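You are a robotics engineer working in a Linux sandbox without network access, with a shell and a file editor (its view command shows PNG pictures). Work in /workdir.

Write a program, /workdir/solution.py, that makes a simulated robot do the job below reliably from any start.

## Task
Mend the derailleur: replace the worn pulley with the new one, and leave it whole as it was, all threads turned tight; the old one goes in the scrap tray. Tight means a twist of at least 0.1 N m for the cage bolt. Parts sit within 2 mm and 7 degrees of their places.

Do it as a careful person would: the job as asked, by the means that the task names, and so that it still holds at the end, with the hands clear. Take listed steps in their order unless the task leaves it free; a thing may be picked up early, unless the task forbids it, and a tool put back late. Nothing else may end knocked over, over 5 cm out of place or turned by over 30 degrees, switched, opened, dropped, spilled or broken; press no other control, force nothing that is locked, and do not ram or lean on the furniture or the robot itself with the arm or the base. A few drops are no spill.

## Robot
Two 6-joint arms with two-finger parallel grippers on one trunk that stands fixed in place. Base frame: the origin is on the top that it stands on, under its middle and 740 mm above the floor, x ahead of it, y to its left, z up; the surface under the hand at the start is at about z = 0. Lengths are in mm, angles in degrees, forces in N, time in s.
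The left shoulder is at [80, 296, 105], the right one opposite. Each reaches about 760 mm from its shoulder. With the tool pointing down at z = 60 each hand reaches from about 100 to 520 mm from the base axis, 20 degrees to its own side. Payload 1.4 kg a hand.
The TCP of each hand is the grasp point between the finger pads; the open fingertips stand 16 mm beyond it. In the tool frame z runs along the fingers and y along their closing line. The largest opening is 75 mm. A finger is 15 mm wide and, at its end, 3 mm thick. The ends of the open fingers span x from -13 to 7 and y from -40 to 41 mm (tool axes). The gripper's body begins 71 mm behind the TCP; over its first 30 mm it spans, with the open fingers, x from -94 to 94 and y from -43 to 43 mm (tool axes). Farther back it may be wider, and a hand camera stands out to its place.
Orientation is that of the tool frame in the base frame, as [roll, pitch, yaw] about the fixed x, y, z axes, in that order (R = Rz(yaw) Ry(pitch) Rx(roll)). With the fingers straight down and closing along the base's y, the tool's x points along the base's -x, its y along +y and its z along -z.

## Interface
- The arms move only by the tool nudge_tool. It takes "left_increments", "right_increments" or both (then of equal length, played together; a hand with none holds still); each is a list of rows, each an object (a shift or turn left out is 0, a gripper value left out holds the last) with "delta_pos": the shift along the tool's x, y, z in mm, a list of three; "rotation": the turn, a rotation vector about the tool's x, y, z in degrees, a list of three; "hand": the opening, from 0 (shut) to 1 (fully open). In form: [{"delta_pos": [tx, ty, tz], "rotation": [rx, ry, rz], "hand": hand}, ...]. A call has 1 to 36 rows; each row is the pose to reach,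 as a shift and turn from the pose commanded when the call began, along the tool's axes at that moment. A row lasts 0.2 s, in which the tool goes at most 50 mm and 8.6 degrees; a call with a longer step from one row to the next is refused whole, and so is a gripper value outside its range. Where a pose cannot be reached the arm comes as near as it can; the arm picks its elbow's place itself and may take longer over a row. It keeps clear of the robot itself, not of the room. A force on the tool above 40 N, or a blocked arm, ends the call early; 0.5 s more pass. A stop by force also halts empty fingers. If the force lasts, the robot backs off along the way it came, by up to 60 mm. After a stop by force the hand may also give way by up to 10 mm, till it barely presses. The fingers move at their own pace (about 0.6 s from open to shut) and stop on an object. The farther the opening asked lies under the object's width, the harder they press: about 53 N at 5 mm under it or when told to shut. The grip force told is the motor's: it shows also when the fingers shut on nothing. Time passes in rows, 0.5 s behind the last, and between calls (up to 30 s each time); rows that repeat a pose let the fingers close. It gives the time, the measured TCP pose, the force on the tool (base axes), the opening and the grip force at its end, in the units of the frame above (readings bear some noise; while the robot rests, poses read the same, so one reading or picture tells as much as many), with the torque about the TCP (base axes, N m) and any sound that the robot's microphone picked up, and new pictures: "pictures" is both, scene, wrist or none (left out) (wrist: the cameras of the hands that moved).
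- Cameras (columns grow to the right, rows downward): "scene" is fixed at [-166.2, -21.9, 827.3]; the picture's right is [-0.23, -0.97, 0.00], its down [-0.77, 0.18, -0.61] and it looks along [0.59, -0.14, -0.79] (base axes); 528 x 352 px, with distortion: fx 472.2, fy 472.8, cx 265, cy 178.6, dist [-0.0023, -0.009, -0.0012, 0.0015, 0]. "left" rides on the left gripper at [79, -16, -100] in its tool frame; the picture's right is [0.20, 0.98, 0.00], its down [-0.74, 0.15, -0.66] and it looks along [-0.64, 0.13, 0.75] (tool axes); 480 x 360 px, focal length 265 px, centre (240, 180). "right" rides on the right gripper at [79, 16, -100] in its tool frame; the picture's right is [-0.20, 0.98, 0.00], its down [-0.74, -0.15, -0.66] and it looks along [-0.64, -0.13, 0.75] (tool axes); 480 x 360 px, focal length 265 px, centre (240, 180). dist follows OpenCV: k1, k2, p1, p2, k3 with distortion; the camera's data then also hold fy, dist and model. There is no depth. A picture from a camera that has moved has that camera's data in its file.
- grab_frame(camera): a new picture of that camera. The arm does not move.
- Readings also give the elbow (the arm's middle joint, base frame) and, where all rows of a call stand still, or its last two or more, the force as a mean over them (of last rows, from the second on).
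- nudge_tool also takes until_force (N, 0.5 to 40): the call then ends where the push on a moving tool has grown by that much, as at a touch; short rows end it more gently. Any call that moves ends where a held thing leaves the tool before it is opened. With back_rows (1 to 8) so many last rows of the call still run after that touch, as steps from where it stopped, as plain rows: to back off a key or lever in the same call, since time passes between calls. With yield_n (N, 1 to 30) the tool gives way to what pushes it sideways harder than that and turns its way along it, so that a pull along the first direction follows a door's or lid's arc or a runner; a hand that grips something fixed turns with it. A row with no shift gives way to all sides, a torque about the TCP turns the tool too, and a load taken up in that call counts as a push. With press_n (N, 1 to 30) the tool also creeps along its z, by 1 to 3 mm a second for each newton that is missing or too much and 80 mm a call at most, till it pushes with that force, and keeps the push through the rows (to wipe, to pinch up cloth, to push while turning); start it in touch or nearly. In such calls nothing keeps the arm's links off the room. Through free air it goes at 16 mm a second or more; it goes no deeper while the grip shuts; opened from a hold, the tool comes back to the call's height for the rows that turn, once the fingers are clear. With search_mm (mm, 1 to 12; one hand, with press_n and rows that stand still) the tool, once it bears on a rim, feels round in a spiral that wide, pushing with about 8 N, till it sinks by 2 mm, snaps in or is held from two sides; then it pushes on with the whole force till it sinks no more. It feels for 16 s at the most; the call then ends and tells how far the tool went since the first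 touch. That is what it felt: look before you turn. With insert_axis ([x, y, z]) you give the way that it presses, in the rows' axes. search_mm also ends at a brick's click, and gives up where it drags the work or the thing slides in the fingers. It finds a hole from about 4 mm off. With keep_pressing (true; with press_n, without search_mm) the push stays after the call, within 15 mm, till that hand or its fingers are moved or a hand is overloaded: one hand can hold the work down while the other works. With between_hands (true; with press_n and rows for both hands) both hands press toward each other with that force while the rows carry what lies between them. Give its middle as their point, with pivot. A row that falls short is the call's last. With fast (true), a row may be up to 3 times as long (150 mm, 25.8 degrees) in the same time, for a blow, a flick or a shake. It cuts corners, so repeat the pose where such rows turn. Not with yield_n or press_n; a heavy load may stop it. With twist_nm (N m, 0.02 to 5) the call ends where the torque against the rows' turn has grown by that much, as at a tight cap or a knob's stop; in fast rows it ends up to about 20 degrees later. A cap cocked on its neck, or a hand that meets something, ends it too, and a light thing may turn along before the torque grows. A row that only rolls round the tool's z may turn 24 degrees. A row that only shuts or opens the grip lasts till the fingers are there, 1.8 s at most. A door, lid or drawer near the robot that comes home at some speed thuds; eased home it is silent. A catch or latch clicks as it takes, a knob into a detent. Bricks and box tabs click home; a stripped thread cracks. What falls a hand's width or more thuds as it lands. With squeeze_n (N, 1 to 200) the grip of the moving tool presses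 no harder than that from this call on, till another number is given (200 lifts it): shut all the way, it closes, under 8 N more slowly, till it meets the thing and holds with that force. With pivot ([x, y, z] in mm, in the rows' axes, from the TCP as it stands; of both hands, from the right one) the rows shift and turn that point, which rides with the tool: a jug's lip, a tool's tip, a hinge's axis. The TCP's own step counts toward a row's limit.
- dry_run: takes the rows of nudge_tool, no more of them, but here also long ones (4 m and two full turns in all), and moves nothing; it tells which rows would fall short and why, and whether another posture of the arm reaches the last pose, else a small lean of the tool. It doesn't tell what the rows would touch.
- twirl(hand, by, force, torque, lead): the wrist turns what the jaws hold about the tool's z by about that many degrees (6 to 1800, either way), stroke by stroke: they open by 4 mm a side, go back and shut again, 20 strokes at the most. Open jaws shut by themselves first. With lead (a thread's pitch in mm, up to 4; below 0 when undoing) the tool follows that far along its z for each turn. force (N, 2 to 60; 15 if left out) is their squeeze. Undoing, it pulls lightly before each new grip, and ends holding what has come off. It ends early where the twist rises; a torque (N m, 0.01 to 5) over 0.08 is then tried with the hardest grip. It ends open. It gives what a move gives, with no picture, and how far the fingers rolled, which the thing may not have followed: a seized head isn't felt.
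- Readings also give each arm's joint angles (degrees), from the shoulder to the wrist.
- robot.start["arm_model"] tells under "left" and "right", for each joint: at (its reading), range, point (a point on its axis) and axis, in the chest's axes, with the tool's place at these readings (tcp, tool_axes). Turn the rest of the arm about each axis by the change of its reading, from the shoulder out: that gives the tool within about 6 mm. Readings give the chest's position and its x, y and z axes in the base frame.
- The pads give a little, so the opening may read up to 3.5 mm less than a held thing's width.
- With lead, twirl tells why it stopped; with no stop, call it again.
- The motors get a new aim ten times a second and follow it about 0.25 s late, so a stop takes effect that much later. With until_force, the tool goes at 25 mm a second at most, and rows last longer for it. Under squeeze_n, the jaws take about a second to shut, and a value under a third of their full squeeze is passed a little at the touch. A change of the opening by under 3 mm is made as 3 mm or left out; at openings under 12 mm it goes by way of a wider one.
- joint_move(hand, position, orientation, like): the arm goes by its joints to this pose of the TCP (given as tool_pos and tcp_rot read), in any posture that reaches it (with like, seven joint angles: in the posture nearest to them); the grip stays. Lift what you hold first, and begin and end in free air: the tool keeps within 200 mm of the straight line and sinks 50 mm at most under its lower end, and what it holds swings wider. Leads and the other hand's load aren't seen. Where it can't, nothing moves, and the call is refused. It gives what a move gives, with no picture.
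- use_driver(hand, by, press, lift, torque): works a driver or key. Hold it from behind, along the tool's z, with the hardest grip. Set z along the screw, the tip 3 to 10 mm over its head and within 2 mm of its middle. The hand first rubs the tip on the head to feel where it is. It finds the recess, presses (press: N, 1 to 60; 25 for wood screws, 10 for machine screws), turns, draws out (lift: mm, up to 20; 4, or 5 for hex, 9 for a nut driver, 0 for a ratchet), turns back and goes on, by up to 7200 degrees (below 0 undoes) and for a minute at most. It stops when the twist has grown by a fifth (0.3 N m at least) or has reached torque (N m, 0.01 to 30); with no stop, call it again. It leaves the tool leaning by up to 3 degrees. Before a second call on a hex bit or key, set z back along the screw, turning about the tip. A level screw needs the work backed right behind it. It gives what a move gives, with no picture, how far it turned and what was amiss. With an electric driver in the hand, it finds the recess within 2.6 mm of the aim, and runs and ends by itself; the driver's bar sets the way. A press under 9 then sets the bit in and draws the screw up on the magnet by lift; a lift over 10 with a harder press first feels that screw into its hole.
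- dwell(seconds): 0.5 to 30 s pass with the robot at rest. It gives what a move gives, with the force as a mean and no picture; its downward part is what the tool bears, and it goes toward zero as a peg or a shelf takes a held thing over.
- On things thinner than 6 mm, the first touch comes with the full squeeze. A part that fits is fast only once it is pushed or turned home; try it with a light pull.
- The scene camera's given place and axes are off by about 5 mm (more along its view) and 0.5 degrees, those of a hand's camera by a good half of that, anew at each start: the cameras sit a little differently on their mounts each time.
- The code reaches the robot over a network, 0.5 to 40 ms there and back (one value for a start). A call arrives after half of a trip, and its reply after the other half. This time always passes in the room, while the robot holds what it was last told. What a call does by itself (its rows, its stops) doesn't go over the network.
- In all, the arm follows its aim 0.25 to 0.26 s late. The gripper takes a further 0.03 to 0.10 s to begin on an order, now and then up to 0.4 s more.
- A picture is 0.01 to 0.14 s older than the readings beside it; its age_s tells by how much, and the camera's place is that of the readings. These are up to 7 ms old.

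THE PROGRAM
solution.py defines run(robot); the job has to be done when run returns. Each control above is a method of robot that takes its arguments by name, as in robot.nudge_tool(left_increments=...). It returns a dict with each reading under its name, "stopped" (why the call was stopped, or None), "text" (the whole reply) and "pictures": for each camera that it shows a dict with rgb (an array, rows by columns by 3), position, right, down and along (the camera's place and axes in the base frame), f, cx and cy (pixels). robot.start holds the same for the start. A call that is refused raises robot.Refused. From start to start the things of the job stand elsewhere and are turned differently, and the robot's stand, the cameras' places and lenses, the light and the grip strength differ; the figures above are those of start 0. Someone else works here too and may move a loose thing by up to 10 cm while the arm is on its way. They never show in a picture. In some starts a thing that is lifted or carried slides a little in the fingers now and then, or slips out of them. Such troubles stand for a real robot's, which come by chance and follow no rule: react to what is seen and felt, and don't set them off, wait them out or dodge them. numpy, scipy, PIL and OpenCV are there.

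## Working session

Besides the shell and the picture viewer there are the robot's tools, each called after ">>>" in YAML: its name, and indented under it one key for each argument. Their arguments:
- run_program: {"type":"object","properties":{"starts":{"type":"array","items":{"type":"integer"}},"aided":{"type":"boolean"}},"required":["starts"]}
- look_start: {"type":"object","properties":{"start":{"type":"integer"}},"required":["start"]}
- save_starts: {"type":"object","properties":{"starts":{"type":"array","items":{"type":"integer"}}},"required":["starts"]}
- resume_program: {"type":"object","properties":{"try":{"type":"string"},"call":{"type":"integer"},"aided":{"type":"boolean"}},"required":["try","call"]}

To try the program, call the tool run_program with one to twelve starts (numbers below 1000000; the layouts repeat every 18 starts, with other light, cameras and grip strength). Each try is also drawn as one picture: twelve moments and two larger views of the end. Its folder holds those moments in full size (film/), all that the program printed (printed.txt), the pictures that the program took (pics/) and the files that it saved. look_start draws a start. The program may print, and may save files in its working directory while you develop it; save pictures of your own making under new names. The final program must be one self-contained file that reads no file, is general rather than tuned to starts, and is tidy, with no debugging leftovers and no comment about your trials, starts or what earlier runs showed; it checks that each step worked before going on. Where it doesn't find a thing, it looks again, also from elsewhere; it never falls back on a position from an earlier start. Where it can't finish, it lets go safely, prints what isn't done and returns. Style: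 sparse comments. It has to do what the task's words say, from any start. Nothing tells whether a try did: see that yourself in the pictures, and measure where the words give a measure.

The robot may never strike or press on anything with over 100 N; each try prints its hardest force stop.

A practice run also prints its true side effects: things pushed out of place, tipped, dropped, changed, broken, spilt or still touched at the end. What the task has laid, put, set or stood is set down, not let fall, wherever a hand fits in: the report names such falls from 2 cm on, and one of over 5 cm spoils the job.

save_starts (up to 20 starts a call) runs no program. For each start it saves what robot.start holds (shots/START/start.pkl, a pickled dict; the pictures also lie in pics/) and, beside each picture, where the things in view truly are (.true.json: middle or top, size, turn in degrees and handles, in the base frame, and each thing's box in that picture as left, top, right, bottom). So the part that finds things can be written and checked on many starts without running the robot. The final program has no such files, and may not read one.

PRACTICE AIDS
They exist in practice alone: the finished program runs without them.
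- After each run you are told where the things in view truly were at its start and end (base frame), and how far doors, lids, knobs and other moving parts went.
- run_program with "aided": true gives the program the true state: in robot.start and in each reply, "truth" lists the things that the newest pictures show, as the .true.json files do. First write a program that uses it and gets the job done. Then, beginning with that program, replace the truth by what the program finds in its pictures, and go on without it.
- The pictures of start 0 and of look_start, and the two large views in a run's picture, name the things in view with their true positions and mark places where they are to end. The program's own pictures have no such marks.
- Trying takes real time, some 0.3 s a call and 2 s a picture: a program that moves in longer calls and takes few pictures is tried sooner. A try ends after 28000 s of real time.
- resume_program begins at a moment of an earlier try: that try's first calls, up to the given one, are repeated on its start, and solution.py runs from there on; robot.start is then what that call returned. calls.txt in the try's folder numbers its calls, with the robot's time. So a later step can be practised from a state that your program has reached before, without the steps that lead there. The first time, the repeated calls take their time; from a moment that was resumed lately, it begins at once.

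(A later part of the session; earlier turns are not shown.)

```bash
cd /workdir && cat src/f_job.py
```

```text
# ---------------------------------------------------------------- the job

DISC_Z = 6.65
PITCH, THREAD = 0.8, 5.0
TIGHT, ENOUGH, AMPLE = 0.1, 0.125, 0.17
TRIES = 7


def hub_grip(pulley, yaw, lean):
    """The fingers astride the hub with their lowest corner on the disc."""
    side = np.sign(lean)
    corner = [-side * min(6.2, 4 / np.tan(np.radians(2 * abs(lean) + 0.1))), 0, DISC_Z]
    return pulley @ Pose(R=spin(yaw)) @ Pose(corner, turn([0, -lean, 0]) @ down(0)) @ Pose([-6.2 * side, 0, 0])


class Pulley:
    width, opening, radius, foot = 21.8, 36, 35, 0.0
    turns = 0, -TOOTH / 3, TOOTH / 3
    clear, poised, caught, engaged, wobble, stir = 17, 17, 8.7, 2.5, 5, 0

    def __init__(self, name, edges, colour, fill, tilt):
        self.name, self.edges, self.colour, self.fill, self.tilt, self.pose = name, edges, colour, fill, tilt, None

    def grips(self):
        return [(hub_grip(self.pose, yaw, lean), 5 * (lean != 0) + abs(lean) / 4)
                for yaw in range(0, 360, 10) for lean in (0, 8, 15, 20, 25, 30, 35, 39, 42, 45, -15, -30)]

    def find(self, picture, table, leaflet):
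        tilts = [np.zeros(3)] + [spin(way) @ [self.tilt, 0, 0] for way in range(0, 360, 60)]
        guesses = [spot @ Pose(R=turn(tilt) @ spin(k * TOOTH / 4)) @ Pose([0, 0, -DISC_Z])
                   for z in (12, PULLEY_Z + 8) for spot in table.spots([picture], self.colour, leaflet, z, self.fill)
                   if np.linalg.norm(spot.p - picture.camera.p) < 350 for tilt in tilts for k in range(4)]
        return fit_part(picture, self.edges, guesses, ([6, 6, 8], [0.4 * self.tilt] * 2, 5), 8, 27, 0.72)

    def in_hand(self, picture, held, mount):
        play = np.array([1, 0.5, 1, 1.5, 2, 3])
        slid = [Pose(R=turn([0, angle, 0])) @ pose for angle in (0, -12, 12) for pose in spun(held, self.turns)]
        return (fit_part(picture, self.edges, [held], play, 2, 15, 0.7, mount)
                or fit_part(picture, self.edges, slid, 3 * play, 10, 15, 0.55, mount))


class Plate:
    name, edges, pose, seat = 'cage plate', PLATE, None, None
    width, opening, radius, foot = 4.0, 14, 52, 3.0
    clear, poised, caught, engaged, wobble, stir = 11, 5.5, 0.7, 4, 0, 2.2

    def grips(self):
        return [(self.pose @ Pose(R=down(yaw)), yaw / 6) for yaw in (0, 180)]

    def find(self, picture, table, leaflet):
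        guesses = [self.pose] + [max(spun(guess, (0, 180)), key=lambda pose: pose.R[:, 0] @ self.pose.R[:, 0])
                                 for z in (8, PLATE_Z) for guess in plate_candidates(picture, z)]
        return fit_part(picture, PLATE, guesses, ([4, 4, 6], [4, 4, 3]), 10, 30)

    def in_hand(self, picture, held, mount):
        return fit_part(picture, PLATE, [held], [1, 0.4, 0.5, 0.7, 0.8, 0.5], 2, 12, 0.45, mount)


class Job(Bench):
    def __init__(self, robot):
        super().__init__(robot)
        self.new = Pulley('new pulley', NEW, Table.red, 0.15, 25)
        self.worn = Pulley('worn pulley', WORN, Table.dark, 0.4, 12)
        self.plate = Plate()
        self.heights, self.scrapped = {0: 0.0, SPAN: 0.0}, False

    def steps(self):
        return [('finding the parts', self.find_parts),
                ('undoing the first cage bolt', lambda: self.undo(0)),
                ('undoing the second cage bolt', lambda: self.undo(SPAN)),
                ('taking the cage plate off', self.remove_plate),
                ('scrapping the worn pulley', self.scrap_worn),
                ('fitting the new pulley', self.fit_new),
                ('putting the cage plate back', self.return_plate),
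                ('running the second cage bolt in', lambda: self.run_in(SPAN)),
                ('running the first cage bolt in', lambda: self.run_in(0)),
                ('tightening the first cage bolt', lambda: self.tighten(0)),
                ('tightening the second cage bolt', lambda: self.tighten(SPAN))]

    def attempt(self, step):
        """Runs a step till it works; each step takes things up as it finds them."""
        for k in range(TRIES):
            try:
                if k:
                    self.get_clear()
                step()
                return True
            except (Trouble, self.arm.robot.Refused) as trouble:
                print(f'Setback: {trouble}.')
        return False

    def get_clear(self):
        if not self.arm.load:
            self.arm.fingers(max(self.arm.width, 21))
        self.leave()

    def withdraw(self):
        if self.arm.load:
            self.lay_aside()
        self.leave()
        self.arm.travel(self.outlook(-45, 230, 150), 40)

    def find_parts(self):
        self.calibrate_camera()
        self.find_derailleur()
        self.calibrate_arm()
        pictures = self.survey()
        more = self.views(MORE_VIEWS)
        while not (spots := self.table.spots(pictures, Table.red, self.leaflet, 12)):
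            pictures = [next(more, None)]
            if pictures == [None]:
                raise Trouble("the new pulley wasn't found")
        self.new.pose = spots[0].raised(-DISC_Z)

    # ------------------------------------------------------------ picking up and laying down

    def sight(self, part, picture):
        pose = part.find(picture, self.table, self.leaflet)
        if pose:
            part.pose = level(pose) if pose.tilt < 5 else pose
        return bool(pose)

    def search(self, part):
        """Tells whether the part was measured, rather than only glimpsed by its colour."""
        pictures = []
        for picture in self.views_around(part.pose):
            if self.sight(part, picture):
                return True
            pictures.append(picture)
        spots = self.table.spots(pictures, Table.red, self.leaflet, 12) if part is self.new else []
        if not spots:
            raise Trouble(f"the {part.name} wasn't found")
        part.pose = spots[0].raised(-DISC_Z)
        return False

    def approach(self, part):
        """Measures from close by how a part lies, and gives the way to the best grip on it."""
        measured = False
        for _ in range(2):
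            way = self.plan(part.grips(), part.opening)
            if way:
                self.go_to_perch(way, 60)
                measured |= self.sight(part, self.picture())
                if measured and (way := self.plan(part.grips(), part.opening)):
                    return way
            measured = self.search(part)
        raise Trouble(f"the hand can't get at the {part.name}")

    def take(self, part):
        """Closes in on a part, following it in pictures, and lifts it."""
        arm, way = self.arm, self.approach(part)
        grip = part.pose.inverse() @ way[-1]
        self.go_to_perch(way, 60)
        for back, sigma in ((45, 4), (12, 2), (5, 1)):
            goal = part.pose @ grip
            if arm.room(goal) < -4:
                raise Trouble(f'the {part.name} lies farther out than it seemed')
            stage = self.backed(goal, back) if back > 20 else goal.shifted(part.pose.R[:, 2] * back)
            arm.move(stage, 60 if back > 20 else part.opening, pace=15)
            arm.settle(stage, 0.8 if back > 20 else 0.5, 3)
            picture = self.picture()
            seen = fit_part(picture, part.edges, [part.pose], ([sigma] * 5, 3), 3 * sigma, 18, 0.45)
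            if seen is None and picture.hidden(part.pose(part.edges.points)).mean() < 0.3:
                raise Trouble(f"the {part.name} isn't where it was")
            part.pose = seen or part.pose
        self.grip_and_lift(part, part.pose @ grip)
        self.draw_out()
        self.leave()

    def draw_out(self):
        """Moves a load that lay under the cage sideways till it can be raised."""
        arm = self.arm
        load, hand = (arm.pose @ arm.held)(arm.load.edges.points), arm.pose(hand_points(arm.width))
        if self.gap(load, 0) > 1:
            return
        for shift in (reach * spin(way)[:, 0] for reach in range(6, 70, 6) for way in range(0, 360, 30)):
            if self.gap(np.vstack([load, hand]) + shift, 0) > 3:
                return arm.move(arm.pose.shifted(shift + 8 * UP), pace=6)

    def grip_and_lift(self, part, goal):
        """The tips feel for the part's face before they shut."""
        arm, normal = self.arm, part.pose.R[:, 2]
        arm.settle(goal.shifted(3 * normal), 0.6, 3)
        arm.move(goal.shifted(-4 * normal), pace=2, touching=True)
        arm.shift(2.5 * normal, touching=True)
        arm.fingers(0, squeeze_n=40)
        if abs(arm.width - part.width) > 0.9 + 0.08 * part.width:
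            arm.fingers(part.opening)
            raise Trouble(f"the {part.name} wasn't gripped well")
        arm.load, arm.held = part, goal.inverse() @ part.pose
        arm.shift(22 * normal, pace=2, touching=True)
        self.picture(fresh_grip=True)

    def release(self):
        self.arm.fingers(self.arm.unload().opening)

    def way_down(self, spot):
        arm = self.arm
        places = spun(Pose(spot.raised(arm.load.foot).p, level(arm.pose @ arm.held).R), range(0, 360, 15))
        options = [(place @ arm.held.inverse(), abs(wrap(15 * k)) / 90) for k, place in enumerate(places)]
        way = self.plan(options, arm.load.opening)
        if way is None:
            raise Trouble(f'there is no room to lay the {arm.load.name} down')
        return way

    def set_down(self, way):
        arm, goal = self.arm, way[-1]
        self.go_to_perch(way)
        arm.move(way[2], pace=12)
        arm.move(goal.raised(10), pace=8)
        arm.move(goal.raised(-5), pace=2, touching=True)
        self.release()
        arm.shift(UP * 16, pace=4)

    def lay_aside(self, spot=None):
        part = self.arm.load
        self.set_down(self.way_down(spot or self.free_spot(self.frame(POST.p), part.radius)))
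        part.pose = level(part.pose)

    def put_on(self, seat):
        """Lowers the load onto its seat, wiggling it off any rim, and lets go once it has engaged."""
        arm, part = self.arm, self.arm.load

        def over(height):
            return (seat() @ arm.held.inverse()).raised(height)

        arm.travel(over(0).at_height(HIGH))
        self.look(8)
        for height in (part.clear + 2, part.clear):
            self.servo(over(height))
        arm.settle(over(part.clear), 0.4)
        arm.settle(over(part.poised), 0.4, pace=1.5)
        if part.stir:
            # Circling herds the bolts that hang in the plate into their bores.
            for way in range(0, 420, 60):
                arm.move(over(part.poised).shifted(spin(way) @ [part.stir, 0, 0]), touching=True)
            arm.settle(over(part.poised - 1), 0.4)
        for reach in (3, 4, 2.5, 5):
            arm.move(over(part.caught - 3), pace=1.5, touching=True)
            height = arm.pose.p[2] - over(0).p[2]
            if height < part.caught:
                break
            arm.wiggle(over(height), reach, part.wobble)
        arm.move(over(-3), pace=1.5, touching=True)
        if arm.pose.p[2] - over(0).p[2] > part.engaged:
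            arm.move(over(part.clear + 6), pace=2, touching=True)
            raise Trouble(f"the {part.name} didn't go home")
        self.release()
        arm.shift(UP * 22, pace=5)

    # ------------------------------------------------------------ the pulleys

    def scrap_worn(self):
        arm, worn = self.arm, self.worn
        if not worn.pose:
            self.pull_worn()
        elif not arm.load:
            self.search(worn)
            if self.scrapped and self.in_tray(worn.pose):
                return
            self.take(worn)
        way = self.way_to_tray()
        self.set_down(way)
        self.scrapped = True
        arm.move(way[2], 60)
        seen = fit_part(self.picture(), WORN, spun(worn.pose, worn.turns), ([3] * 3, [3, 3, 6]), 8, share=0.5)
        if not (seen and self.in_tray(seen)):
            raise Trouble('the worn pulley is not seen in the tray')

    def pull_worn(self):
        pose = self.frame @ POST @ Pose(R=spin(180))
        goal = hub_grip(pose, self.outward() - 200, 0)
        self.leave()
        self.arm.travel(goal.at_height(HIGH), self.worn.opening)
        self.look(8)
        for height in (14, 5):
            self.servo(goal.raised(height))
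        self.worn.pose, self.on_post = pose, None
        self.grip_and_lift(self.worn, goal)

    def in_tray(self, pose):
        return self.tray and (abs(self.tray.inverse()(pose.p)) < [62, 42, 14]).all()

    def way_to_tray(self):
        more = self.views_around(self.tray or self.frame)
        for _ in range(len(ALL_VIEWS)):
            if self.tray is None:
                self.leave()
                self.tray = self.table.tray([next(more)])
                continue
            way = self.way_down(self.tray.raised(4))
            self.go_to_perch(way)
            before, self.tray = self.tray, self.table.tray([self.picture()])
            if self.tray and np.linalg.norm(self.tray.p - before.p) < 12:
                return way
        raise Trouble("the scrap tray wasn't found")

    def fit_new(self):
        """A pulley that can't be gripped square where it lies is first laid down nearby."""
        arm, new, post = self.arm, self.new, self.frame(POST.p)
        self.on_post = None
        if not arm.load:
            self.take(new)
        if arm.held.tilt > 7:
            self.lay_aside()
            self.take(new)
        if arm.held.tilt > 7:
            raise Trouble('the new pulley sits askew in the fingers')
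        arm.travel(self.at(SPAN, 0, HIGH, self.outward()))
        self.put_on(lambda: Pose(post, level(arm.pose @ arm.held).R))
        self.on_post = NEW[:0]
        arm.fingers(60)
        seen = fit_part(self.look(), NEW, [Pose(post, level(new.pose).R)], ([2] * 3, [3, 3, 6]), 4)
        if seen is None or np.linalg.norm(seen.p - post) > 2.5:
            raise Trouble('the new pulley is not seen home on its post')
        self.on_post = NEW[NEW.name == 'new'].placed(Pose(POST.p, level(self.frame.inverse() @ seen).R))

    # ------------------------------------------------------------ the plate

    def near_seat(self):
        return bool(np.linalg.norm((self.plate.pose.p - self.frame(PLATE_SEAT.p)) / [6, 6, 25]) < 1)

    def remove_plate(self):
        """Lays the plate, with the loose bolts in it, off to the side of where the pulleys will be carried."""
        arm, plate = self.arm, self.plate
        if not (self.plate_on or arm.load):
            self.search(plate)
            self.plate_on = self.near_seat()
        side = min(heading(pose.p - arm.chain.foot) for pose in (self.frame @ POST, self.new.pose)) - 25
        spot = self.free_spot(self.outlook(side, 280, 0).p, plate.radius)
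        if self.plate_on:
            self.lift_plate()
        elif not arm.load:
            self.take(plate)
        self.lay_aside(spot)
        self.bare &= np.linalg.norm(self.table.grid.xy - plate.pose.p[:2], axis=2) > plate.radius

    def lift_plate(self):
        arm, plate = self.arm, self.plate
        plate.seat = max(spun(self.frame @ PLATE_SEAT, (0, 180)), key=lambda pose: arm.room(pose @ Pose(R=down(0))))
        goal = plate.seat @ Pose(R=down(0))
        self.leave()
        arm.travel(goal.at_height(HIGH), plate.opening)
        self.look(8)
        self.servo(goal.raised(13))
        plate.pose, self.plate_on = plate.seat, False
        self.grip_and_lift(plate, goal)
        if arm.pose.p[2] < goal.p[2] + 2 * THREAD:
            arm.move(goal, pace=2, touching=True)
            self.release()
            self.plate_on = True
            for x in (0, SPAN):
                self.undo(x)
            raise Trouble('the cage plate was still held by a bolt')

    def plate_seat(self):
        if self.slid:
            raise Trouble('the cage plate has slid in the fingers')
        return max(spun(self.plate.seat, (0, 180)), key=lambda pose: self.arm.room(pose @ self.arm.held.inverse()) > 3)

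    def return_plate(self):
        arm, plate = self.arm, self.plate
        if arm.load:
            self.lay_aside()
        elif self.near_seat() and not self.plate_on:
            self.search(plate)
            self.plate_on = self.near_seat()
        if self.plate_on:
            self.lift_plate()
        else:
            self.take(plate)
        self.put_on(self.plate_seat)
        self.plate_on = True
        for x in (0, SPAN):
            if not self.find_bolt(x, self.wrist_range(x)[1]):
                raise Trouble("a cage bolt doesn't stand in its bore")
            arm.move(arm.pose.at_height(PLATE_Z - 7), pace=2, touching=True)
            if not -2.2 < arm.pose.p[2] - PLATE_Z < 1.6:
                raise Trouble("an end of the cage plate isn't felt on its seat")

    # ------------------------------------------------------------ the bolts

    def wrist(self):
        out = self.outward()
        return out + wrap(heading(-self.frame.R.T @ self.arm.pose.R[:, 0]) - out)

    def wrist_range(self, x):
        out = self.outward()
        sides = [np.arange(out + 130 * way, out, -4 * way) for way in (-1, 1)]
        return [next(yaw for yaw in side if self.arm.room(self.at(x, 0, 80, yaw)) > 8) for side in sides]

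    def gauge(self, picture, x, expected):
        """Brings up to date how far a bolt's flange stands over the plate, and tells whether it is seen upright."""
        view, found = picture.camera.inverse() @ self.frame, []
        for guess in (0, 2, 4, 6, 8):
            fit = Fit(lambda d: [(picture, FLANGE, view @ Pose(d + [x, 0, PLATE_Z + guess]), ())],
                      spread(0.1, 0.1, 2), 0, (2, 1.5, 1.5))
            found.append((fit.count(), guess + fit.x[2]))
        count, height = max(found)
        expected = np.clip(expected, 0, THREAD)
        self.heights[x] = (expected + height) / 2 if count >= 14 else expected
        return count >= 14

    def come_to_bolt(self, x, yaw):
        self.leave()
        self.arm.travel(self.at(x, 0, HIGH, yaw), 21)
        self.look(8)
        return self.gauge(self.servo(self.at(x, 0, 88, yaw)), x, self.heights[x])

    def find_bolt(self, x, yaw):
        """Ends over a bolt at yaw; where it isn't seen upright, it is first looked at from another side."""
        if self.come_to_bolt(x, yaw):
            return True
        return self.come_to_bolt(x, self.outward()) | self.come_to_bolt(x, yaw)

    def grip_flange(self, x, yaw):
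        """The hand then bears down a little, lest it lift a loose bolt out."""
        arm = self.arm
        goal = self.at(x, 0, PLATE_Z + max(1.3, self.heights[x] - 0.5), yaw)
        arm.move(goal)
        arm.settle(goal, 1.0, 3)
        arm.fingers(0, squeeze_n=30)
        arm.go(arm.as_read(goal).raised(-3), touching=True)

    def grip_head(self, x, yaw):
        """Grips the hexagon just over the flange and across its flats, both found by feel."""
        arm, flange = self.arm, PLATE_Z + max(0, self.heights[x])
        height, turns, inward = 2.4, 0, np.sign(self.outward() - yaw)
        for _ in range(8):
            goal = self.at(x, 0, flange + height, yaw + 20 * inward * turns)
            arm.move(goal, 16)
            arm.settle(goal, 0.6, 4)
            arm.fingers(0, squeeze_n=15)
            width = arm.width
            arm.fingers(16)
            if width > 9:
                height = min(4.5, height + 0.6)
            elif width < 4:
                height -= 0.6
            elif width > 7.1 and turns < 3:
                turns += 1
            else:
                arm.fingers(0, squeeze_n=200)
                if 4 < arm.width < 9:
                    arm.go(arm.as_read(goal).raised(-2), touching=True)
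                    return
                arm.fingers(16)
        raise Trouble("a cage bolt's head wasn't gripped")

    def screw_to(self, yaw, **options):
        angle = yaw - self.wrist()
        self.arm.roll(angle, PITCH * angle / 360, touching=True, **options)

    def turn_back(self, x, yaw):
        """Lets go of a bolt, rolls back to yaw and looks at it."""
        arm, now = self.arm, self.wrist()
        arm.fingers(21)
        arm.move(self.at(x, 0, PLATE_Z + self.heights[x] + 8, now))
        arm.roll(yaw - now)
        return self.gauge(self.look(), x, self.heights[x] + PITCH * (now - yaw) / 360) or self.find_bolt(x, yaw)

    def undo(self, x):
        """Turns a bolt out till it stands loose in its bore."""
        low, high = self.wrist_range(x)
        left = THREAD + 0.5 - self.heights[x]
        upright = self.find_bolt(x, low)
        for stroke in range(24):
            if left < 0.1 or not upright and left < 1.2:
                return
            if not upright:
                raise Trouble("a cage bolt isn't seen")
            if self.heights[x] < 0.5 or stroke == 0 and left > THREAD - 0.5:
                self.grip_head(x, low)
                self.screw_to(high, pace=8)
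            else:
                self.grip_flange(x, low)
                self.screw_to(min(high, low + 360 * left / PITCH))
            if self.arm.width > 4:
                left -= PITCH * (self.wrist() - low) / 360
            upright = self.turn_back(x, low)
            if self.heights[x] < THREAD - 1:
                left = max(left, THREAD + 0.5 - self.heights[x])
        raise Trouble("a cage bolt won't come undone")

    def run_in(self, x):
        """Turns a bolt down by its flange till it is about a turn short of its seat."""
        low, high = self.wrist_range(x)
        if not self.find_bolt(x, high):
            self.undo(SPAN - x)
            self.return_plate()
            self.find_bolt(x, high)
        for _ in range(18):
            if self.heights[x] < 1.4:
                return
            self.grip_flange(x, high)
            self.screw_to(low)
            if not self.turn_back(x, high):
                raise Trouble("a cage bolt isn't seen upright")
        raise Trouble("a cage bolt won't run down")

    def twist(self, count):
        """Turns clockwise in small steps and yields the torque against that, as a running mean."""
        readings = []
        for _ in range(count):
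            self.arm.roll(-2, pace=1, touching=True)
            readings.append(self.arm.reply['right_wrist_torque'][2])
            if len(readings) >= 4:
                yield np.mean(readings[-4:])

    def peak_twist(self, idle, angle):
        """Turns on till the bolt holds well, the fingers begin to ride over its corners, or it proves to run free."""
        peak, resisted = 0, self.arm.reply['stopped']
        for k, torque in enumerate(self.twist(int(angle / 2))):
            peak = max(peak, torque - idle)
            rides_over = peak > ENOUGH and torque - idle < peak - 0.03
            runs_free = k > 3 and peak < TIGHT / 2 and not resisted
            if peak > AMPLE or rides_over or runs_free:
                break
        return peak

    def tighten(self, x):
        """Turns a bolt home by its head, till the wrist feels that it is tight."""
        low, high = self.wrist_range(x)
        self.run_in(x)
        idle = np.mean(list(self.twist(8)))
        for _ in range(10):
            self.grip_head(x, high)
            self.screw_to(low + 62, pace=8, twist_nm=0.07)
            peak = self.peak_twist(idle, min(90, self.wrist() - low))
            self.turn_back(x, high)
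            if peak > ENOUGH and self.heights[x] < 0.8:
                print(f'A cage bolt holds a twist of {peak:.2f} N m.')
                return
        if peak < TIGHT / 2 or self.heights[x] > 0.8:
            raise Trouble("a cage bolt won't go home")
        print(f'Not certain: a cage bolt was only felt to hold {peak:.2f} N m.')


def run(robot):
    job = Job(robot)
    steps = job.steps()
    while steps and job.attempt(steps[0][1]):
        steps.pop(0)
    if steps:
        print('Not done: ' + ', '.join(name for name, _ in steps) + '.')
        job.attempt(job.get_clear)
    job.attempt(job.withdraw)
```

```bash
cd /workdir && ls runs/078_start950771 runs/078_start950771/film && ls runs/078_start950771/pics | wc -l && cat runs/078_start950771/printed.txt && wc -l runs/078_start950771/calls.txt && cat src/z_dev.py && cat mk.sh
```

```text
runs/078_start950771:
calls.txt
film
film.png
pics
printed.txt
solution.py

runs/078_start950771/film:
00_0s.png
01_35s.png
02_69s.png
03_102s.png
04_149s.png
05_208s.png
06_290s.png
07_399s.png
08_548s.png
09_643s.png
10_753s.png
11_845s.png
498
Setback: the new pulley isn't where it was.
Setback: the hand can't get at the new pulley.
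Setback: the hand can't get at the new pulley.
Setback: the hand can't get at the new pulley.
Setback: the hand can't get at the new pulley.
Setback: the hand can't get at the new pulley.
Setback: the hand can't get at the new pulley.
Not done: fitting the new pulley, putting the cage plate back, running the second cage bolt in, running the first cage bolt in, tightening the first cage bolt, tightening the second cage bolt.
742 runs/078_start950771/calls.txt


# ---- development wrapper
import pickle, sys, types, io, traceback, time as _time
np.set_printoptions(suppress=True, precision=2, linewidth=200)
CONFIG = {}
exec(open('/workdir/config.py').read(), CONFIG)
_mod = sys.modules['sol'] = types.ModuleType('sol')
for _c in (Pose, Edges, Grid, Table, Chain, Arm, Job, Bench, Picture, Pulley, Plate):
    _c.__module__ = 'sol'; setattr(_mod, _c.__name__, _c)
Table.red.__module__ = Table.dark.__module__ = 'sol'
LOG = open('trace.txt', 'w'); PICS = []; STATE = dict(calls=0, job=None, truth=None)
def say(*a): print(*a, file=LOG, flush=True)
def where():
    j = STATE['job']; p = j.arm.pose if j.frame is None else j.frame.inverse() @ j.arm.pose
    yaw = heading(-p.R[:, 0]); return np.r_[p.p, turn_vector(p.R @ down(yaw).T)[:2], yaw].round(1)
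class Spy:
    def __init__(self, robot): self.robot = robot; self.start = robot.start; self.Refused = robot.Refused
    def nudge_tool(self, **k):
        STATE['calls'] += 1; return self.robot.nudge_tool(**k)
    def dwell(self, **k):
        STATE['calls'] += 1; return self.robot.dwell(**k)
    def grab_frame(self, **k):
        STATE['calls'] += 1; r = self.robot.grab_frame(**k); STATE['truth'] = r.get('truth'); return r
def callers(): return '<'.join(f.name for f in traceback.extract_stack()[-3:-10:-1] if not f.name.startswith(('_', '<', 'run', 'attempt', 'go', 'exec')) or f.name == 'run_in')
_play = Arm.play
def _play2(self, aims, widths=None, touching=False, **o):
    try: _play(self, aims, widths, touching, **o)
    finally: _tell(self, aims)
def _tell(self, aims):
    r = self.reply
    extra = [l for l in r['text'].split('\n') if l.strip() and not l.strip().startswith(("left_", "right_", "chest", "time_s", "right joints", "stopped", "left joints", "stops so far"))]
    say(STATE['calls'], f"{r['time_s']:.0f}s", callers(), len(aims), where(), 'F', r['right_contact_force'], 'Mz', r['right_wrist_torque'][2], 'w', r['right_width'], 'g', r['right_finger_force'], r['stopped'] or '', extra or '')
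Arm.play = _play2
_picture = Arm.picture
def _picture2(self):
    p = _picture(self); PICS.append(dict(call=STATE['calls'], pic=p, who=callers(), truth=STATE['truth'])); j = STATE['job']
    say(STATE['calls'], 'picture', len(PICS) - 1, callers())
    for t in STATE['truth'] or []:
        if 'centre' in t and any(n in t['name'] for n in ('pulley', 'bolt', 'plate')):
            key = (t['name'], tuple(t['centre']), t['yaw'], t['tilt'])
            if key not in STATE.setdefault('told', set()):
                STATE['told'].add(key); g = STATE.get('guide')
                if t['name'] == 'guide pulley' and g is None: STATE['guide'] = g = Pose([*t['centre'][:2], 0], spin(-45))
                say('      truth', t['name'], g.inverse()(t['centre']).round(1) if g else t['centre'], t['yaw'], t['tilt'])
    return p
Arm.picture = _picture2
_init = Fit.__init__
def _init2(self, *a, **k): _init(self, *a, **k); STATE.setdefault('fits', []).append(self)
Fit.__init__ = _init2
def watch(owner, name, tell):
    f = owner[name] if isinstance(owner, dict) else getattr(owner, name)
    def _g(*a, **k):
        STATE['fits'] = []; r = f(*a, **k); fits = STATE['fits']; best = max(fits, key=lambda f: f.count()) if fits else None
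        say('     ', name, *(('n', best.count(), round(best.share(), 2)) if best else ()), *tell(r, best, *a)); return r
    owner.__setitem__(name, _g) if isinstance(owner, dict) else setattr(owner, name, _g)
def told(p):
    if p is None: return ('None',)
    d = STATE['job'].frame.inverse() @ p; return d.p.round(1), 'axis', np.degrees(np.arcsin(d.R[:2, 2])).round(1), 'yaw', round(heading(d.R[:, 0]), 1)
watch(Bench, 'look', lambda r, f, *a: ('corr', f.x.round(1), 'at', where()))
watch(Job, 'gauge', lambda r, f, j, p, x, e: ('expected', round(e, 2), 'now', round(j.heights[x], 2)))
watch(globals(), 'fit_part', lambda r, f, *a: (a[1].name[0], *(told(r) if len(a) < 8 or r is None else ('in hand', r.p.round(1), 'axis', np.degrees(np.arcsin(r.R[:2, 2])).round(1), round(heading(r.R[:, 0]), 1)))))
watch(Bench, 'plan', lambda r, f, *a: told(r and r[-1] @ Pose(R=down(0))))
watch(Bench, 'free_spot', lambda r, f, *a: told(r))
watch(Table, 'tray', lambda r, f, *a: told(r))
watch(Table, 'leaflet', lambda r, f, *a: told(r))
watch(Table, 'spots', lambda r, f, *a: [told(p)[0] for p in r])
_print = print
def print(*a, **k):
    _print(*a, **k)
    if 'file' not in k: say('PRINT', *a)
def run(robot):
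    spy = Spy(robot); first = 0
    if CONFIG.get('states') and robot.start['time_s'] > 0.5:
        options = [pickle.load(open('/workdir/runs/' + s, 'rb')) for s in CONFIG['states']]
        first, STATE['calls'], STATE['guide'], job = min(options, key=lambda o: abs(o[3].arm.reply['time_s'] - robot.start['time_s']) + np.abs(np.subtract(o[3].arm.reply['right_tool_pos'], robot.start['right_tool_pos'])).sum()); job.arm.robot = spy
    else: job = Job(spy)
    STATE['job'] = job; steps = job.steps(); t0 = _time.time()
    try:
        for k, (name, step) in enumerate(steps):
            if k < first or k in CONFIG.get('skip', ()): continue
            if k > CONFIG.get('last', 99): break
            job.arm.robot = None; keep = job.arm.reply; job.arm.reply = {a: b for a, b in keep.items() if a not in ('pictures', 'truth')}
            pickle.dump((k, STATE['calls'], STATE.get('guide'), job), open(f'step{k}.pkl', 'wb')); job.arm.robot = spy
            say('=====', k, name, 'after call', STATE['calls'], round(_time.time() - t0))
            if not job.attempt(lambda: CONFIG.get('instead', {}).get(k, lambda job, g: step())(job, globals())): raise Trouble('gave up')
        print('ran through')
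    except Exception as e:
        print('FAILED in', name, 'call', STATE['calls'], repr(e)[:200]); say(traceback.format_exc())
    try: job.attempt(job.withdraw)
    finally:
        say('=====', 'end', STATE['calls'], round(_time.time() - t0))
        pickle.dump(dict(frame=job.frame and (job.frame.p, job.frame.R), mount=(job.arm.mount.p, job.arm.mount.R), pics=[dict(call=e['call'], who=e['who'], truth=e['truth'], rgb=e['pic'].rgb, cam=(e['pic'].camera.p, e['pic'].camera.R), width=e['pic'].width) for e in PICS]), open('pics.pkl', 'wb'))
cd /workdir; python3 build.py d_find.py e_job.py f_job.py $1 && python3 -m py_compile solution.py
```

```bash
cd /workdir && cat src/d_find.py
```

```text
# ---------------------------------------------------------------- finding things

class Grid:
    """Cells of a level plane, x along the rows."""

    def __init__(self, low, high, pitch):
        self.low, self.pitch = np.array(low), pitch
        self.xy = np.stack(np.meshgrid(*(np.arange(a, b, pitch) for a, b in zip(low, high)), indexing='ij'), -1)

    def points(self, z):
        return np.dstack([self.xy, np.full(self.xy.shape[:2], z)])

    def lookup(self, values, points):
        cells = np.clip(np.round((points[:, :2] - self.low) / self.pitch), 0, np.subtract(values.shape, 1)).astype(int)
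        return values[cells[:, 0], cells[:, 1]]

    def view(self, picture, z):
        """The picture's colours on the plane at height z, and where they are seen."""
        pixels = picture.project(self.points(z))
        return picture.colours(pixels, cv2.INTER_LINEAR), picture.free(pixels)

    def stencil(self, reach):
        s = self.pitch * np.arange(-(reach // self.pitch), reach // self.pitch + 1)
        return np.stack(np.meshgrid(s, s, indexing='ij'), -1)

    def peak(self, values):
        return values.max(), self.xy[np.unravel_index(values.argmax(), values.shape)]

    def best_place(self, values, pattern, reach, yaws):
        """The score and pose at which a pattern, a function of x and y, agrees best with the values."""
        best = -np.inf, None
        for yaw in yaws:
            kernel = pattern(*np.moveaxis(self.stencil(reach) @ spin(yaw)[:2, :2], -1, 0)).astype(np.float32)
            score, place = self.peak(cv2.filter2D(np.float32(values), -1, kernel / abs(kernel).sum(),
                                                  borderType=cv2.BORDER_CONSTANT))
            if score > best[0]:
                best = score, Pose([*place, 0], spin(yaw))
        return best


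def plate_candidates(picture, z, most=6):
    """Poses at height z where two dark bolts on bright discs stand the plate's span apart."""
    grid = Grid(picture.camera.p[:2] - 330, picture.camera.p[:2] + 330, 1.5)
    colours, seen = grid.view(picture, z)
    light = np.log(colours[..., :2].mean(2) + 15)
    radius = np.linalg.norm(grid.stencil(13), axis=2)
    disc, ring = (cv2.filter2D(light, -1, part / part.sum()) for part in (radius < 5, (radius > 8.5) & (radius < 13)))
    score = (ring - disc) * seen
    peaks = np.argwhere((score == cv2.dilate(score, np.ones((13, 13)))) & (score > 0.5))
    spots = sorted(((score[i, j], grid.xy[i, j]) for i, j in peaks), key=lambda spot: -spot[0])[:20]
    pairs = [(min(s, t), Pose([*(a + b) / 2, z], spin(heading(b - a))))
             for k, (s, a) in enumerate(spots) for t, b in spots[:k] if abs(np.linalg.norm(b - a) - SPAN) < 8]
    return [pose for _, pose in sorted(pairs, key=lambda pair: -pair[0])[:most]]


def box(x, y, half_x, half_y):
    return (abs(x) < half_x) & (abs(y) < half_y)


class Table:
    """Tells things on the table by their colour, with the grey fingers as the white standard."""

    def __init__(self, pictures, foot):
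        self.grid = Grid(foot[:2] - [100, 560], foot[:2] + [700, 560], 4.0)
        self.radius = np.linalg.norm(self.grid.xy - foot[:2], axis=2)
        fingers = np.vstack([picture.image[200:270][picture.blocked[200:270] > 0] for picture in pictures])
        self.white = np.median(fingers / (fingers.mean(1, keepdims=True) + 1e-3), 0)
        views = [self.hues(picture, 0) for picture in pictures]
        self.tint = np.median(np.hstack([warmth[seen & (self.radius < 330)] for _, warmth, seen in views]))

    def hues(self, picture, z):
        """Red over green and red over blue on a plane, and where they are seen."""
        colours, seen = self.grid.view(picture, z)
        red, green, blue = np.moveaxis(np.log(colours / self.white + 4), -1, 0)
        return red - green, red - blue, seen & (self.radius < 700)

    def surface(self, pictures, z=0):
        """1 where the table is bare, -1 under grey things."""
        bare = grey = False
        for picture in pictures:
            _, warmth, seen = self.hues(picture, z)
            bare = bare | seen & (abs(warmth - self.tint) < 0.14)
            grey = grey | seen & (abs(warmth - 0.05) < 0.18)
        return np.where(bare, 1, -1 * grey)

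    def tray(self, pictures):
        def pattern(x, y):
            return 1.5 * (box(x, y, 100, 80) & ~box(x, y, 80, 60)) - box(x, y, 70, 50)
        score, pose = self.grid.best_place(self.surface(pictures, 15), pattern, 130, range(0, 180, 5))
        return pose if score > 0.45 else None

    def leaflet(self, pictures):
        """The middle of its front edge, with y pointing behind it."""
        def pattern(x, y):
            return 1.0 * (box(x, y, 235, 30) & ((y < 0) | (abs(x) > 210))) - box(x, y - 25, 210, 25)
        score, pose = self.grid.best_place(self.surface(pictures), pattern, 245, range(0, 360, 4))
        return pose if score > 0.65 else None

    def driver(self, pictures):
        votes = np.zeros(self.radius.shape, np.float32)
        for picture in pictures:
            for z in (85, 115, 145):
                redness, warmth, seen = self.hues(picture, z)
                votes += seen * np.where(warmth - redness > 0.8, 1, -0.5)
        score, place = self.grid.peak(cv2.GaussianBlur(votes, (0, 0), 1))
        return place if score > 1.5 else None

    def red(self, picture, z):
        redness, warmth, seen = self.hues(picture, z)
        return seen & (redness > 0.3) & (warmth < 1.35 * redness)

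    def dark(self, picture, z):
        colours, seen = self.grid.view(picture, z)
        light = colours.max(2)
        return seen & (light < 0.7 * np.median(light[seen]))

    def spots(self, pictures, colour, leaflet, z, fill=0.15):
        """Where most of a colour lies within a pulley's outline, leaving out the leaflet's print."""
        radius = np.linalg.norm(self.grid.stencil(48), axis=2)
        disc, around = radius < 23, (radius > 32) & (radius < 48)
        score = np.zeros(self.radius.shape, np.float32)
        for picture in pictures:
            found = colour(self, picture, z)
            if leaflet:
                eye, points = leaflet.inverse()(picture.camera.p), leaflet.inverse()(self.grid.points(z))
                found &= ~behind_leaflet(eye + (points - eye) * (eye[2] - 12) / (eye[2] - z), eye)
            score = np.maximum(score, cv2.filter2D(np.float32(found), -1, disc / disc.sum() - around / around.sum()))
        peaks = (score == cv2.dilate(score, np.ones((9, 9)))) & (score > fill)
        return [Pose([*place, z]) for place in self.grid.xy[peaks][np.argsort(-score[peaks])[:3]]]


def behind_leaflet(points, eye):
    depth, lead = points @ LEAFLET_FACE, eye @ LEAFLET_FACE
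    x = eye[0] + (points[..., 0] - eye[0]) * lead / np.maximum(lead - depth, 1)
    return (depth < 0) & (abs(x) < LEAFLET_SIZE[0] / 2 + 15)
```

```bash
cd /workdir && cat src/c_arm.py
```

```text
# ---------------------------------------------------------------- the arm

def strides(way, pace):
    return max(np.linalg.norm(way[:3]) / pace, np.linalg.norm(way[3:]) / 7.5)


class Chain:
    JOINTS = [0, 1, 3, 4, 5, 6]
    STRETCHED = 36.0

    def __init__(self, start):
        model, chest = start['arm_model']['right'], np.array(start['chest position'])
        self.at, self.limits, points, axes = (np.array(model[key], float)[self.JOINTS]
                                              for key in ('at', 'range', 'point', 'axis'))
        self.points, self.axes = points + chest, axes / np.linalg.norm(axes, axis=1, keepdims=True)
        tool = Rotation.from_matrix(np.array(model['tool_axes']).T).as_matrix()
        self.tip = Pose(model['tcp'] + chest, tool) @ Pose([0, 0, TIP])
        self.foot = self.points[0] * [1, 1, 0]

    def forward(self, q):
        """The fingertips' pose and its slopes by the joint angles."""
        link, joints = Pose(), []
        for point, axis, angle in zip(self.points, self.axes, q - self.at):
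            joints.append((link(point), link.R @ axis))
            R = cv2.Rodrigues(axis * np.radians(angle))[0]
            link = link @ Pose(point - R @ point, R)
        tip = link @ self.tip
        points, axes = (np.array(column) for column in zip(*joints))
        return tip, np.hstack([np.radians(np.cross(axes, tip.p - points)), axes]).T

    def solve(self, goal):
        """Joint angles for a pose, and by how many degrees they keep clear of their ends."""
        base = heading(goal.p - self.foot)
        q = np.array([base, 25, 80, 65, 90, wrap(base - heading(-goal.R[:, 0]))])
        for _ in range(25):
            tip, slopes = self.forward(q)
            miss = goal.minus(tip)
            if abs(miss).max() < 0.05:
                ends = np.minimum(q - self.limits[:, 0], self.limits[:, 1] - q)
                return q, min(ends.min(), q[2] - self.STRETCHED)
            step = np.linalg.solve(slopes.T @ slopes + 1e-3 * np.eye(6), slopes.T @ miss)
            q = q + step / max(1, abs(step).max() / 15)
        return q, -90.0


class Arm:
    """The right arm. Poses are those of the fingertips' middle; what the motors read is corrected by
    offsets that are learnt from pictures of the derailleur."""
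    SLACK = np.array([0.13, 0.06, 0.06, 0.08, 0.1, 0.12])
    SOFT = 0.4
    FRICTION = np.array([0.12, 0.27, 0.27, 0.11, 0.17, 0.17])

    def __init__(self, robot):
        self.robot, self.reply = robot, robot.start
        self.chain = Chain(robot.start)
        self.mount = Pose(CAMERA_POS - [0, 0, TIP], CAMERA_ROT)
        self.offsets = np.zeros(18)
        self.doubt = spread([0.5, 0.7, 0.7, 1.2, 1.2, 1.5], [10, 10, 5], [1, 1, 4], [1.2] * 3, [0.7] * 3)
        self.slack = np.zeros(6)
        self.aim = self.reading
        self.load = self.held = None

    @property
    def reading(self):
        R = Rotation.from_euler('xyz', self.reply['right_tcp_rot'], degrees=True).as_matrix()
        return Pose(self.reply['right_tool_pos'], R) @ Pose([0, 0, TIP])

    @property
    def joints(self):
        return np.array(self.reply['right_joint angles'])[Chain.JOINTS]

    @property
    def width(self):
        return float(self.reply['right_width'])

    @property
    def pose(self):
        return self.reading.plus(self.sensitivity(self.joints) @ self.offsets + self.slack)

    def sensitivity(self, q):
        tip, slopes = self.chain.forward(q)
        lever = np.radians(np.cross(np.eye(3), tip.p - self.chain.foot - [300, 0, 80])).T
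        none = np.zeros((3, 3))
        return np.hstack([slopes, np.block([[np.eye(3), lever, tip.R, none], [none, np.eye(3), none, tip.R]])])

    def slack_spread(self):
        slopes = self.chain.forward(self.joints)[1] * self.SLACK
        return slopes @ slopes.T + spread([0.12] * 3, [0.05] * 3)

    def uncertainty(self):
        A = self.sensitivity(self.joints)
        return A @ self.doubt @ A.T + self.slack_spread()

    def learn(self, pose, covariance):
        A = self.sensitivity(self.joints)
        gain = self.doubt @ A.T @ np.linalg.inv(A @ self.doubt @ A.T + self.slack_spread() + covariance)
        self.offsets = self.offsets + gain @ (pose.minus(self.reading) - A @ self.offsets)
        self.doubt = self.doubt - gain @ A @ self.doubt + 1e-4 * np.eye(18)

    def believe(self, pose):
        self.slack = pose.minus(self.reading) - self.sensitivity(self.joints) @ self.offsets

    def uncorrected(self, pose):
        return pose.plus(-self.sensitivity(self.chain.solve(pose)[0]) @ self.offsets)

    def as_read(self, goal):
        return self.reading.plus(self.uncorrected(goal).minus(self.uncorrected(self.pose)))

    def room(self, goal):
        return self.chain.solve(self.uncorrected(goal))[1]

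    def picture(self):
        picture = Picture(self.robot.grab_frame(camera='right')['pictures']['right'], self.width)
        picture.camera = self.pose @ self.mount
        picture.block_fingers(self.mount)
        return picture

    def play(self, aims, widths=None, touching=False, **options):
        """Sends commanded poses, one a row, and keeps track of where the command ends."""
        back = Pose([0, 0, -TIP])
        origin, rows = (self.aim @ back).inverse(), []
        for aim, width in zip(aims, np.broadcast_to(widths, len(aims))):
            step = origin @ aim @ back
            rows.append({'delta_pos': step.p.tolist(), 'rotation': turn_vector(step.R).tolist()})
            if width is not None:
                rows[-1]['hand'] = float(np.clip(width / OPEN, 0, 1))
        self.reply = self.robot.nudge_tool(right_increments=rows, **options)
        if self.reply['stopped']:
            aims = [self.reading]
        elif self.cut_short:
            way = [pose for a, b in zip([self.aim] + aims, aims) for pose in line(a, b, 8)]
            aims = [min(way, key=lambda pose: np.linalg.norm(pose.minus(self.reading)))]
        self.aim = aims[-1]
        if not touching:
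            self.lag = np.clip(self.lag, -1.3 * self.FRICTION, 1.3 * self.FRICTION)
        if self.load and self.width < 0.6 * self.load.width:
            raise Trouble(f'the {self.unload().name} slipped out of the fingers')
        if self.reply['stopped'] and not touching:
            raise Trouble('the hand met something on its way')

    def unload(self):
        part, self.load = self.load, None
        part.pose = self.pose @ self.held
        return part

    @property
    def cut_short(self):
        return bool(self.reply['stopped']) or 'out of reach' in self.reply['text']

    @property
    def lag(self):
        """How far each joint trails its command."""
        return np.linalg.solve(self.chain.forward(self.joints)[1], self.aim.minus(self.reading))

    @lag.setter
    def lag(self, lag):
        self.aim = self.reading.plus(self.chain.forward(self.joints)[1] @ lag)

    def go(self, aim, width=None, pace=25.0, hold=0, **options):
        n = int(strides(aim.minus(self.aim), pace)) + 1
        self.play(line(self.aim, aim, min(n, 36 - hold)) + [aim] * hold, width, **options)

    def shift(self, by, width=None, **options):
        self.go(self.aim.shifted(by), width, **options)

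    def move(self, goal, width=None, touching=False, **options):
        """A straight move that leads each joint by its friction."""
        if np.abs(goal.minus(self.pose)).max() > 12:
            self.slack = np.zeros(6)
        aim = self.as_read(goal)
        slopes = self.chain.forward(self.chain.solve(aim)[0])[1]
        travel = np.linalg.solve(slopes, aim.minus(self.reading))
        share = np.clip(abs(travel) / self.SOFT, 0, 1)
        lead = share * self.FRICTION * np.sign(travel) + (1 - share) * np.clip(self.lag, -self.FRICTION, self.FRICTION)
        self.go(aim.plus(slopes @ lead), width, touching=touching, **options)
        if not touching and not self.cut_short:
            self.lag += np.where(abs(travel) > 0.6, 0.6, 0) * (lead - self.lag)

    def travel(self, goal, width=None):
        """A move through free air in which the joints turn evenly."""
        self.slack = np.zeros(6)
        pace, width = (15, None) if self.load else (25, width)
        a, b = (self.chain.solve(pose)[0] for pose in (self.aim, self.as_read(goal)))
        way = [self.chain.forward(q)[0] for q in np.linspace(a, b, 9)]
        n = int(8 * max(strides(q.minus(p), pace) for p, q in zip(way, way[1:]))) + 1
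        aims = [self.chain.forward(q)[0] for q in np.linspace(a, b, n + 1)[1:]]
        for k in range(0, n, 36):
            self.play(aims[k:k + 36], width)

    def settle(self, goal, within=0.5, tries=6, pace=25.0):
        for _ in range(tries):
            miss = goal.minus(self.pose)
            if np.linalg.norm(miss[:3] * [1, 1, 0.7]) < within and np.linalg.norm(miss[3:]) < 0.8:
                return
            self.move(goal, pace=pace)

    def fingers(self, width, **options):
        self.play([self.aim] * 3, width, touching=True, **options)

    def roll(self, angle, rise=0.0, pace=20.0, **options):
        """Turns about the fingers' axis, anticlockwise as seen from above."""
        start, n = self.pose, min(35, int(abs(angle) / pace) + 1)
        zero, aims = self.uncorrected(start).p, []
        for share in np.arange(1, n + 1) / n:
            turned = Pose(R=spin(-angle * share))
            shift = self.uncorrected((start @ turned).raised(rise * share)).p - zero
            aims.append((self.aim @ turned).shifted(shift))
        self.play(aims + aims[-1:], **options)

    def wiggle(self, goal, reach, lean):
        """Circles about a pose while bearing down, twisting to and fro and leaning the way it goes."""
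        aim, aims = self.as_read(goal).raised(-4), []
        for k in range(36):
            swell = min(1, (k + 1) / 4, (35 - k) / 8)
            way = swell * spin(30 * k + 100 * reach)[:, 0]
            aims.append(aim.plus(np.r_[reach * way, lean * np.cross(UP, way) + UP * 2.5 * swell * np.sin(1.4 * k)]))
        self.play(aims, touching=True)
```

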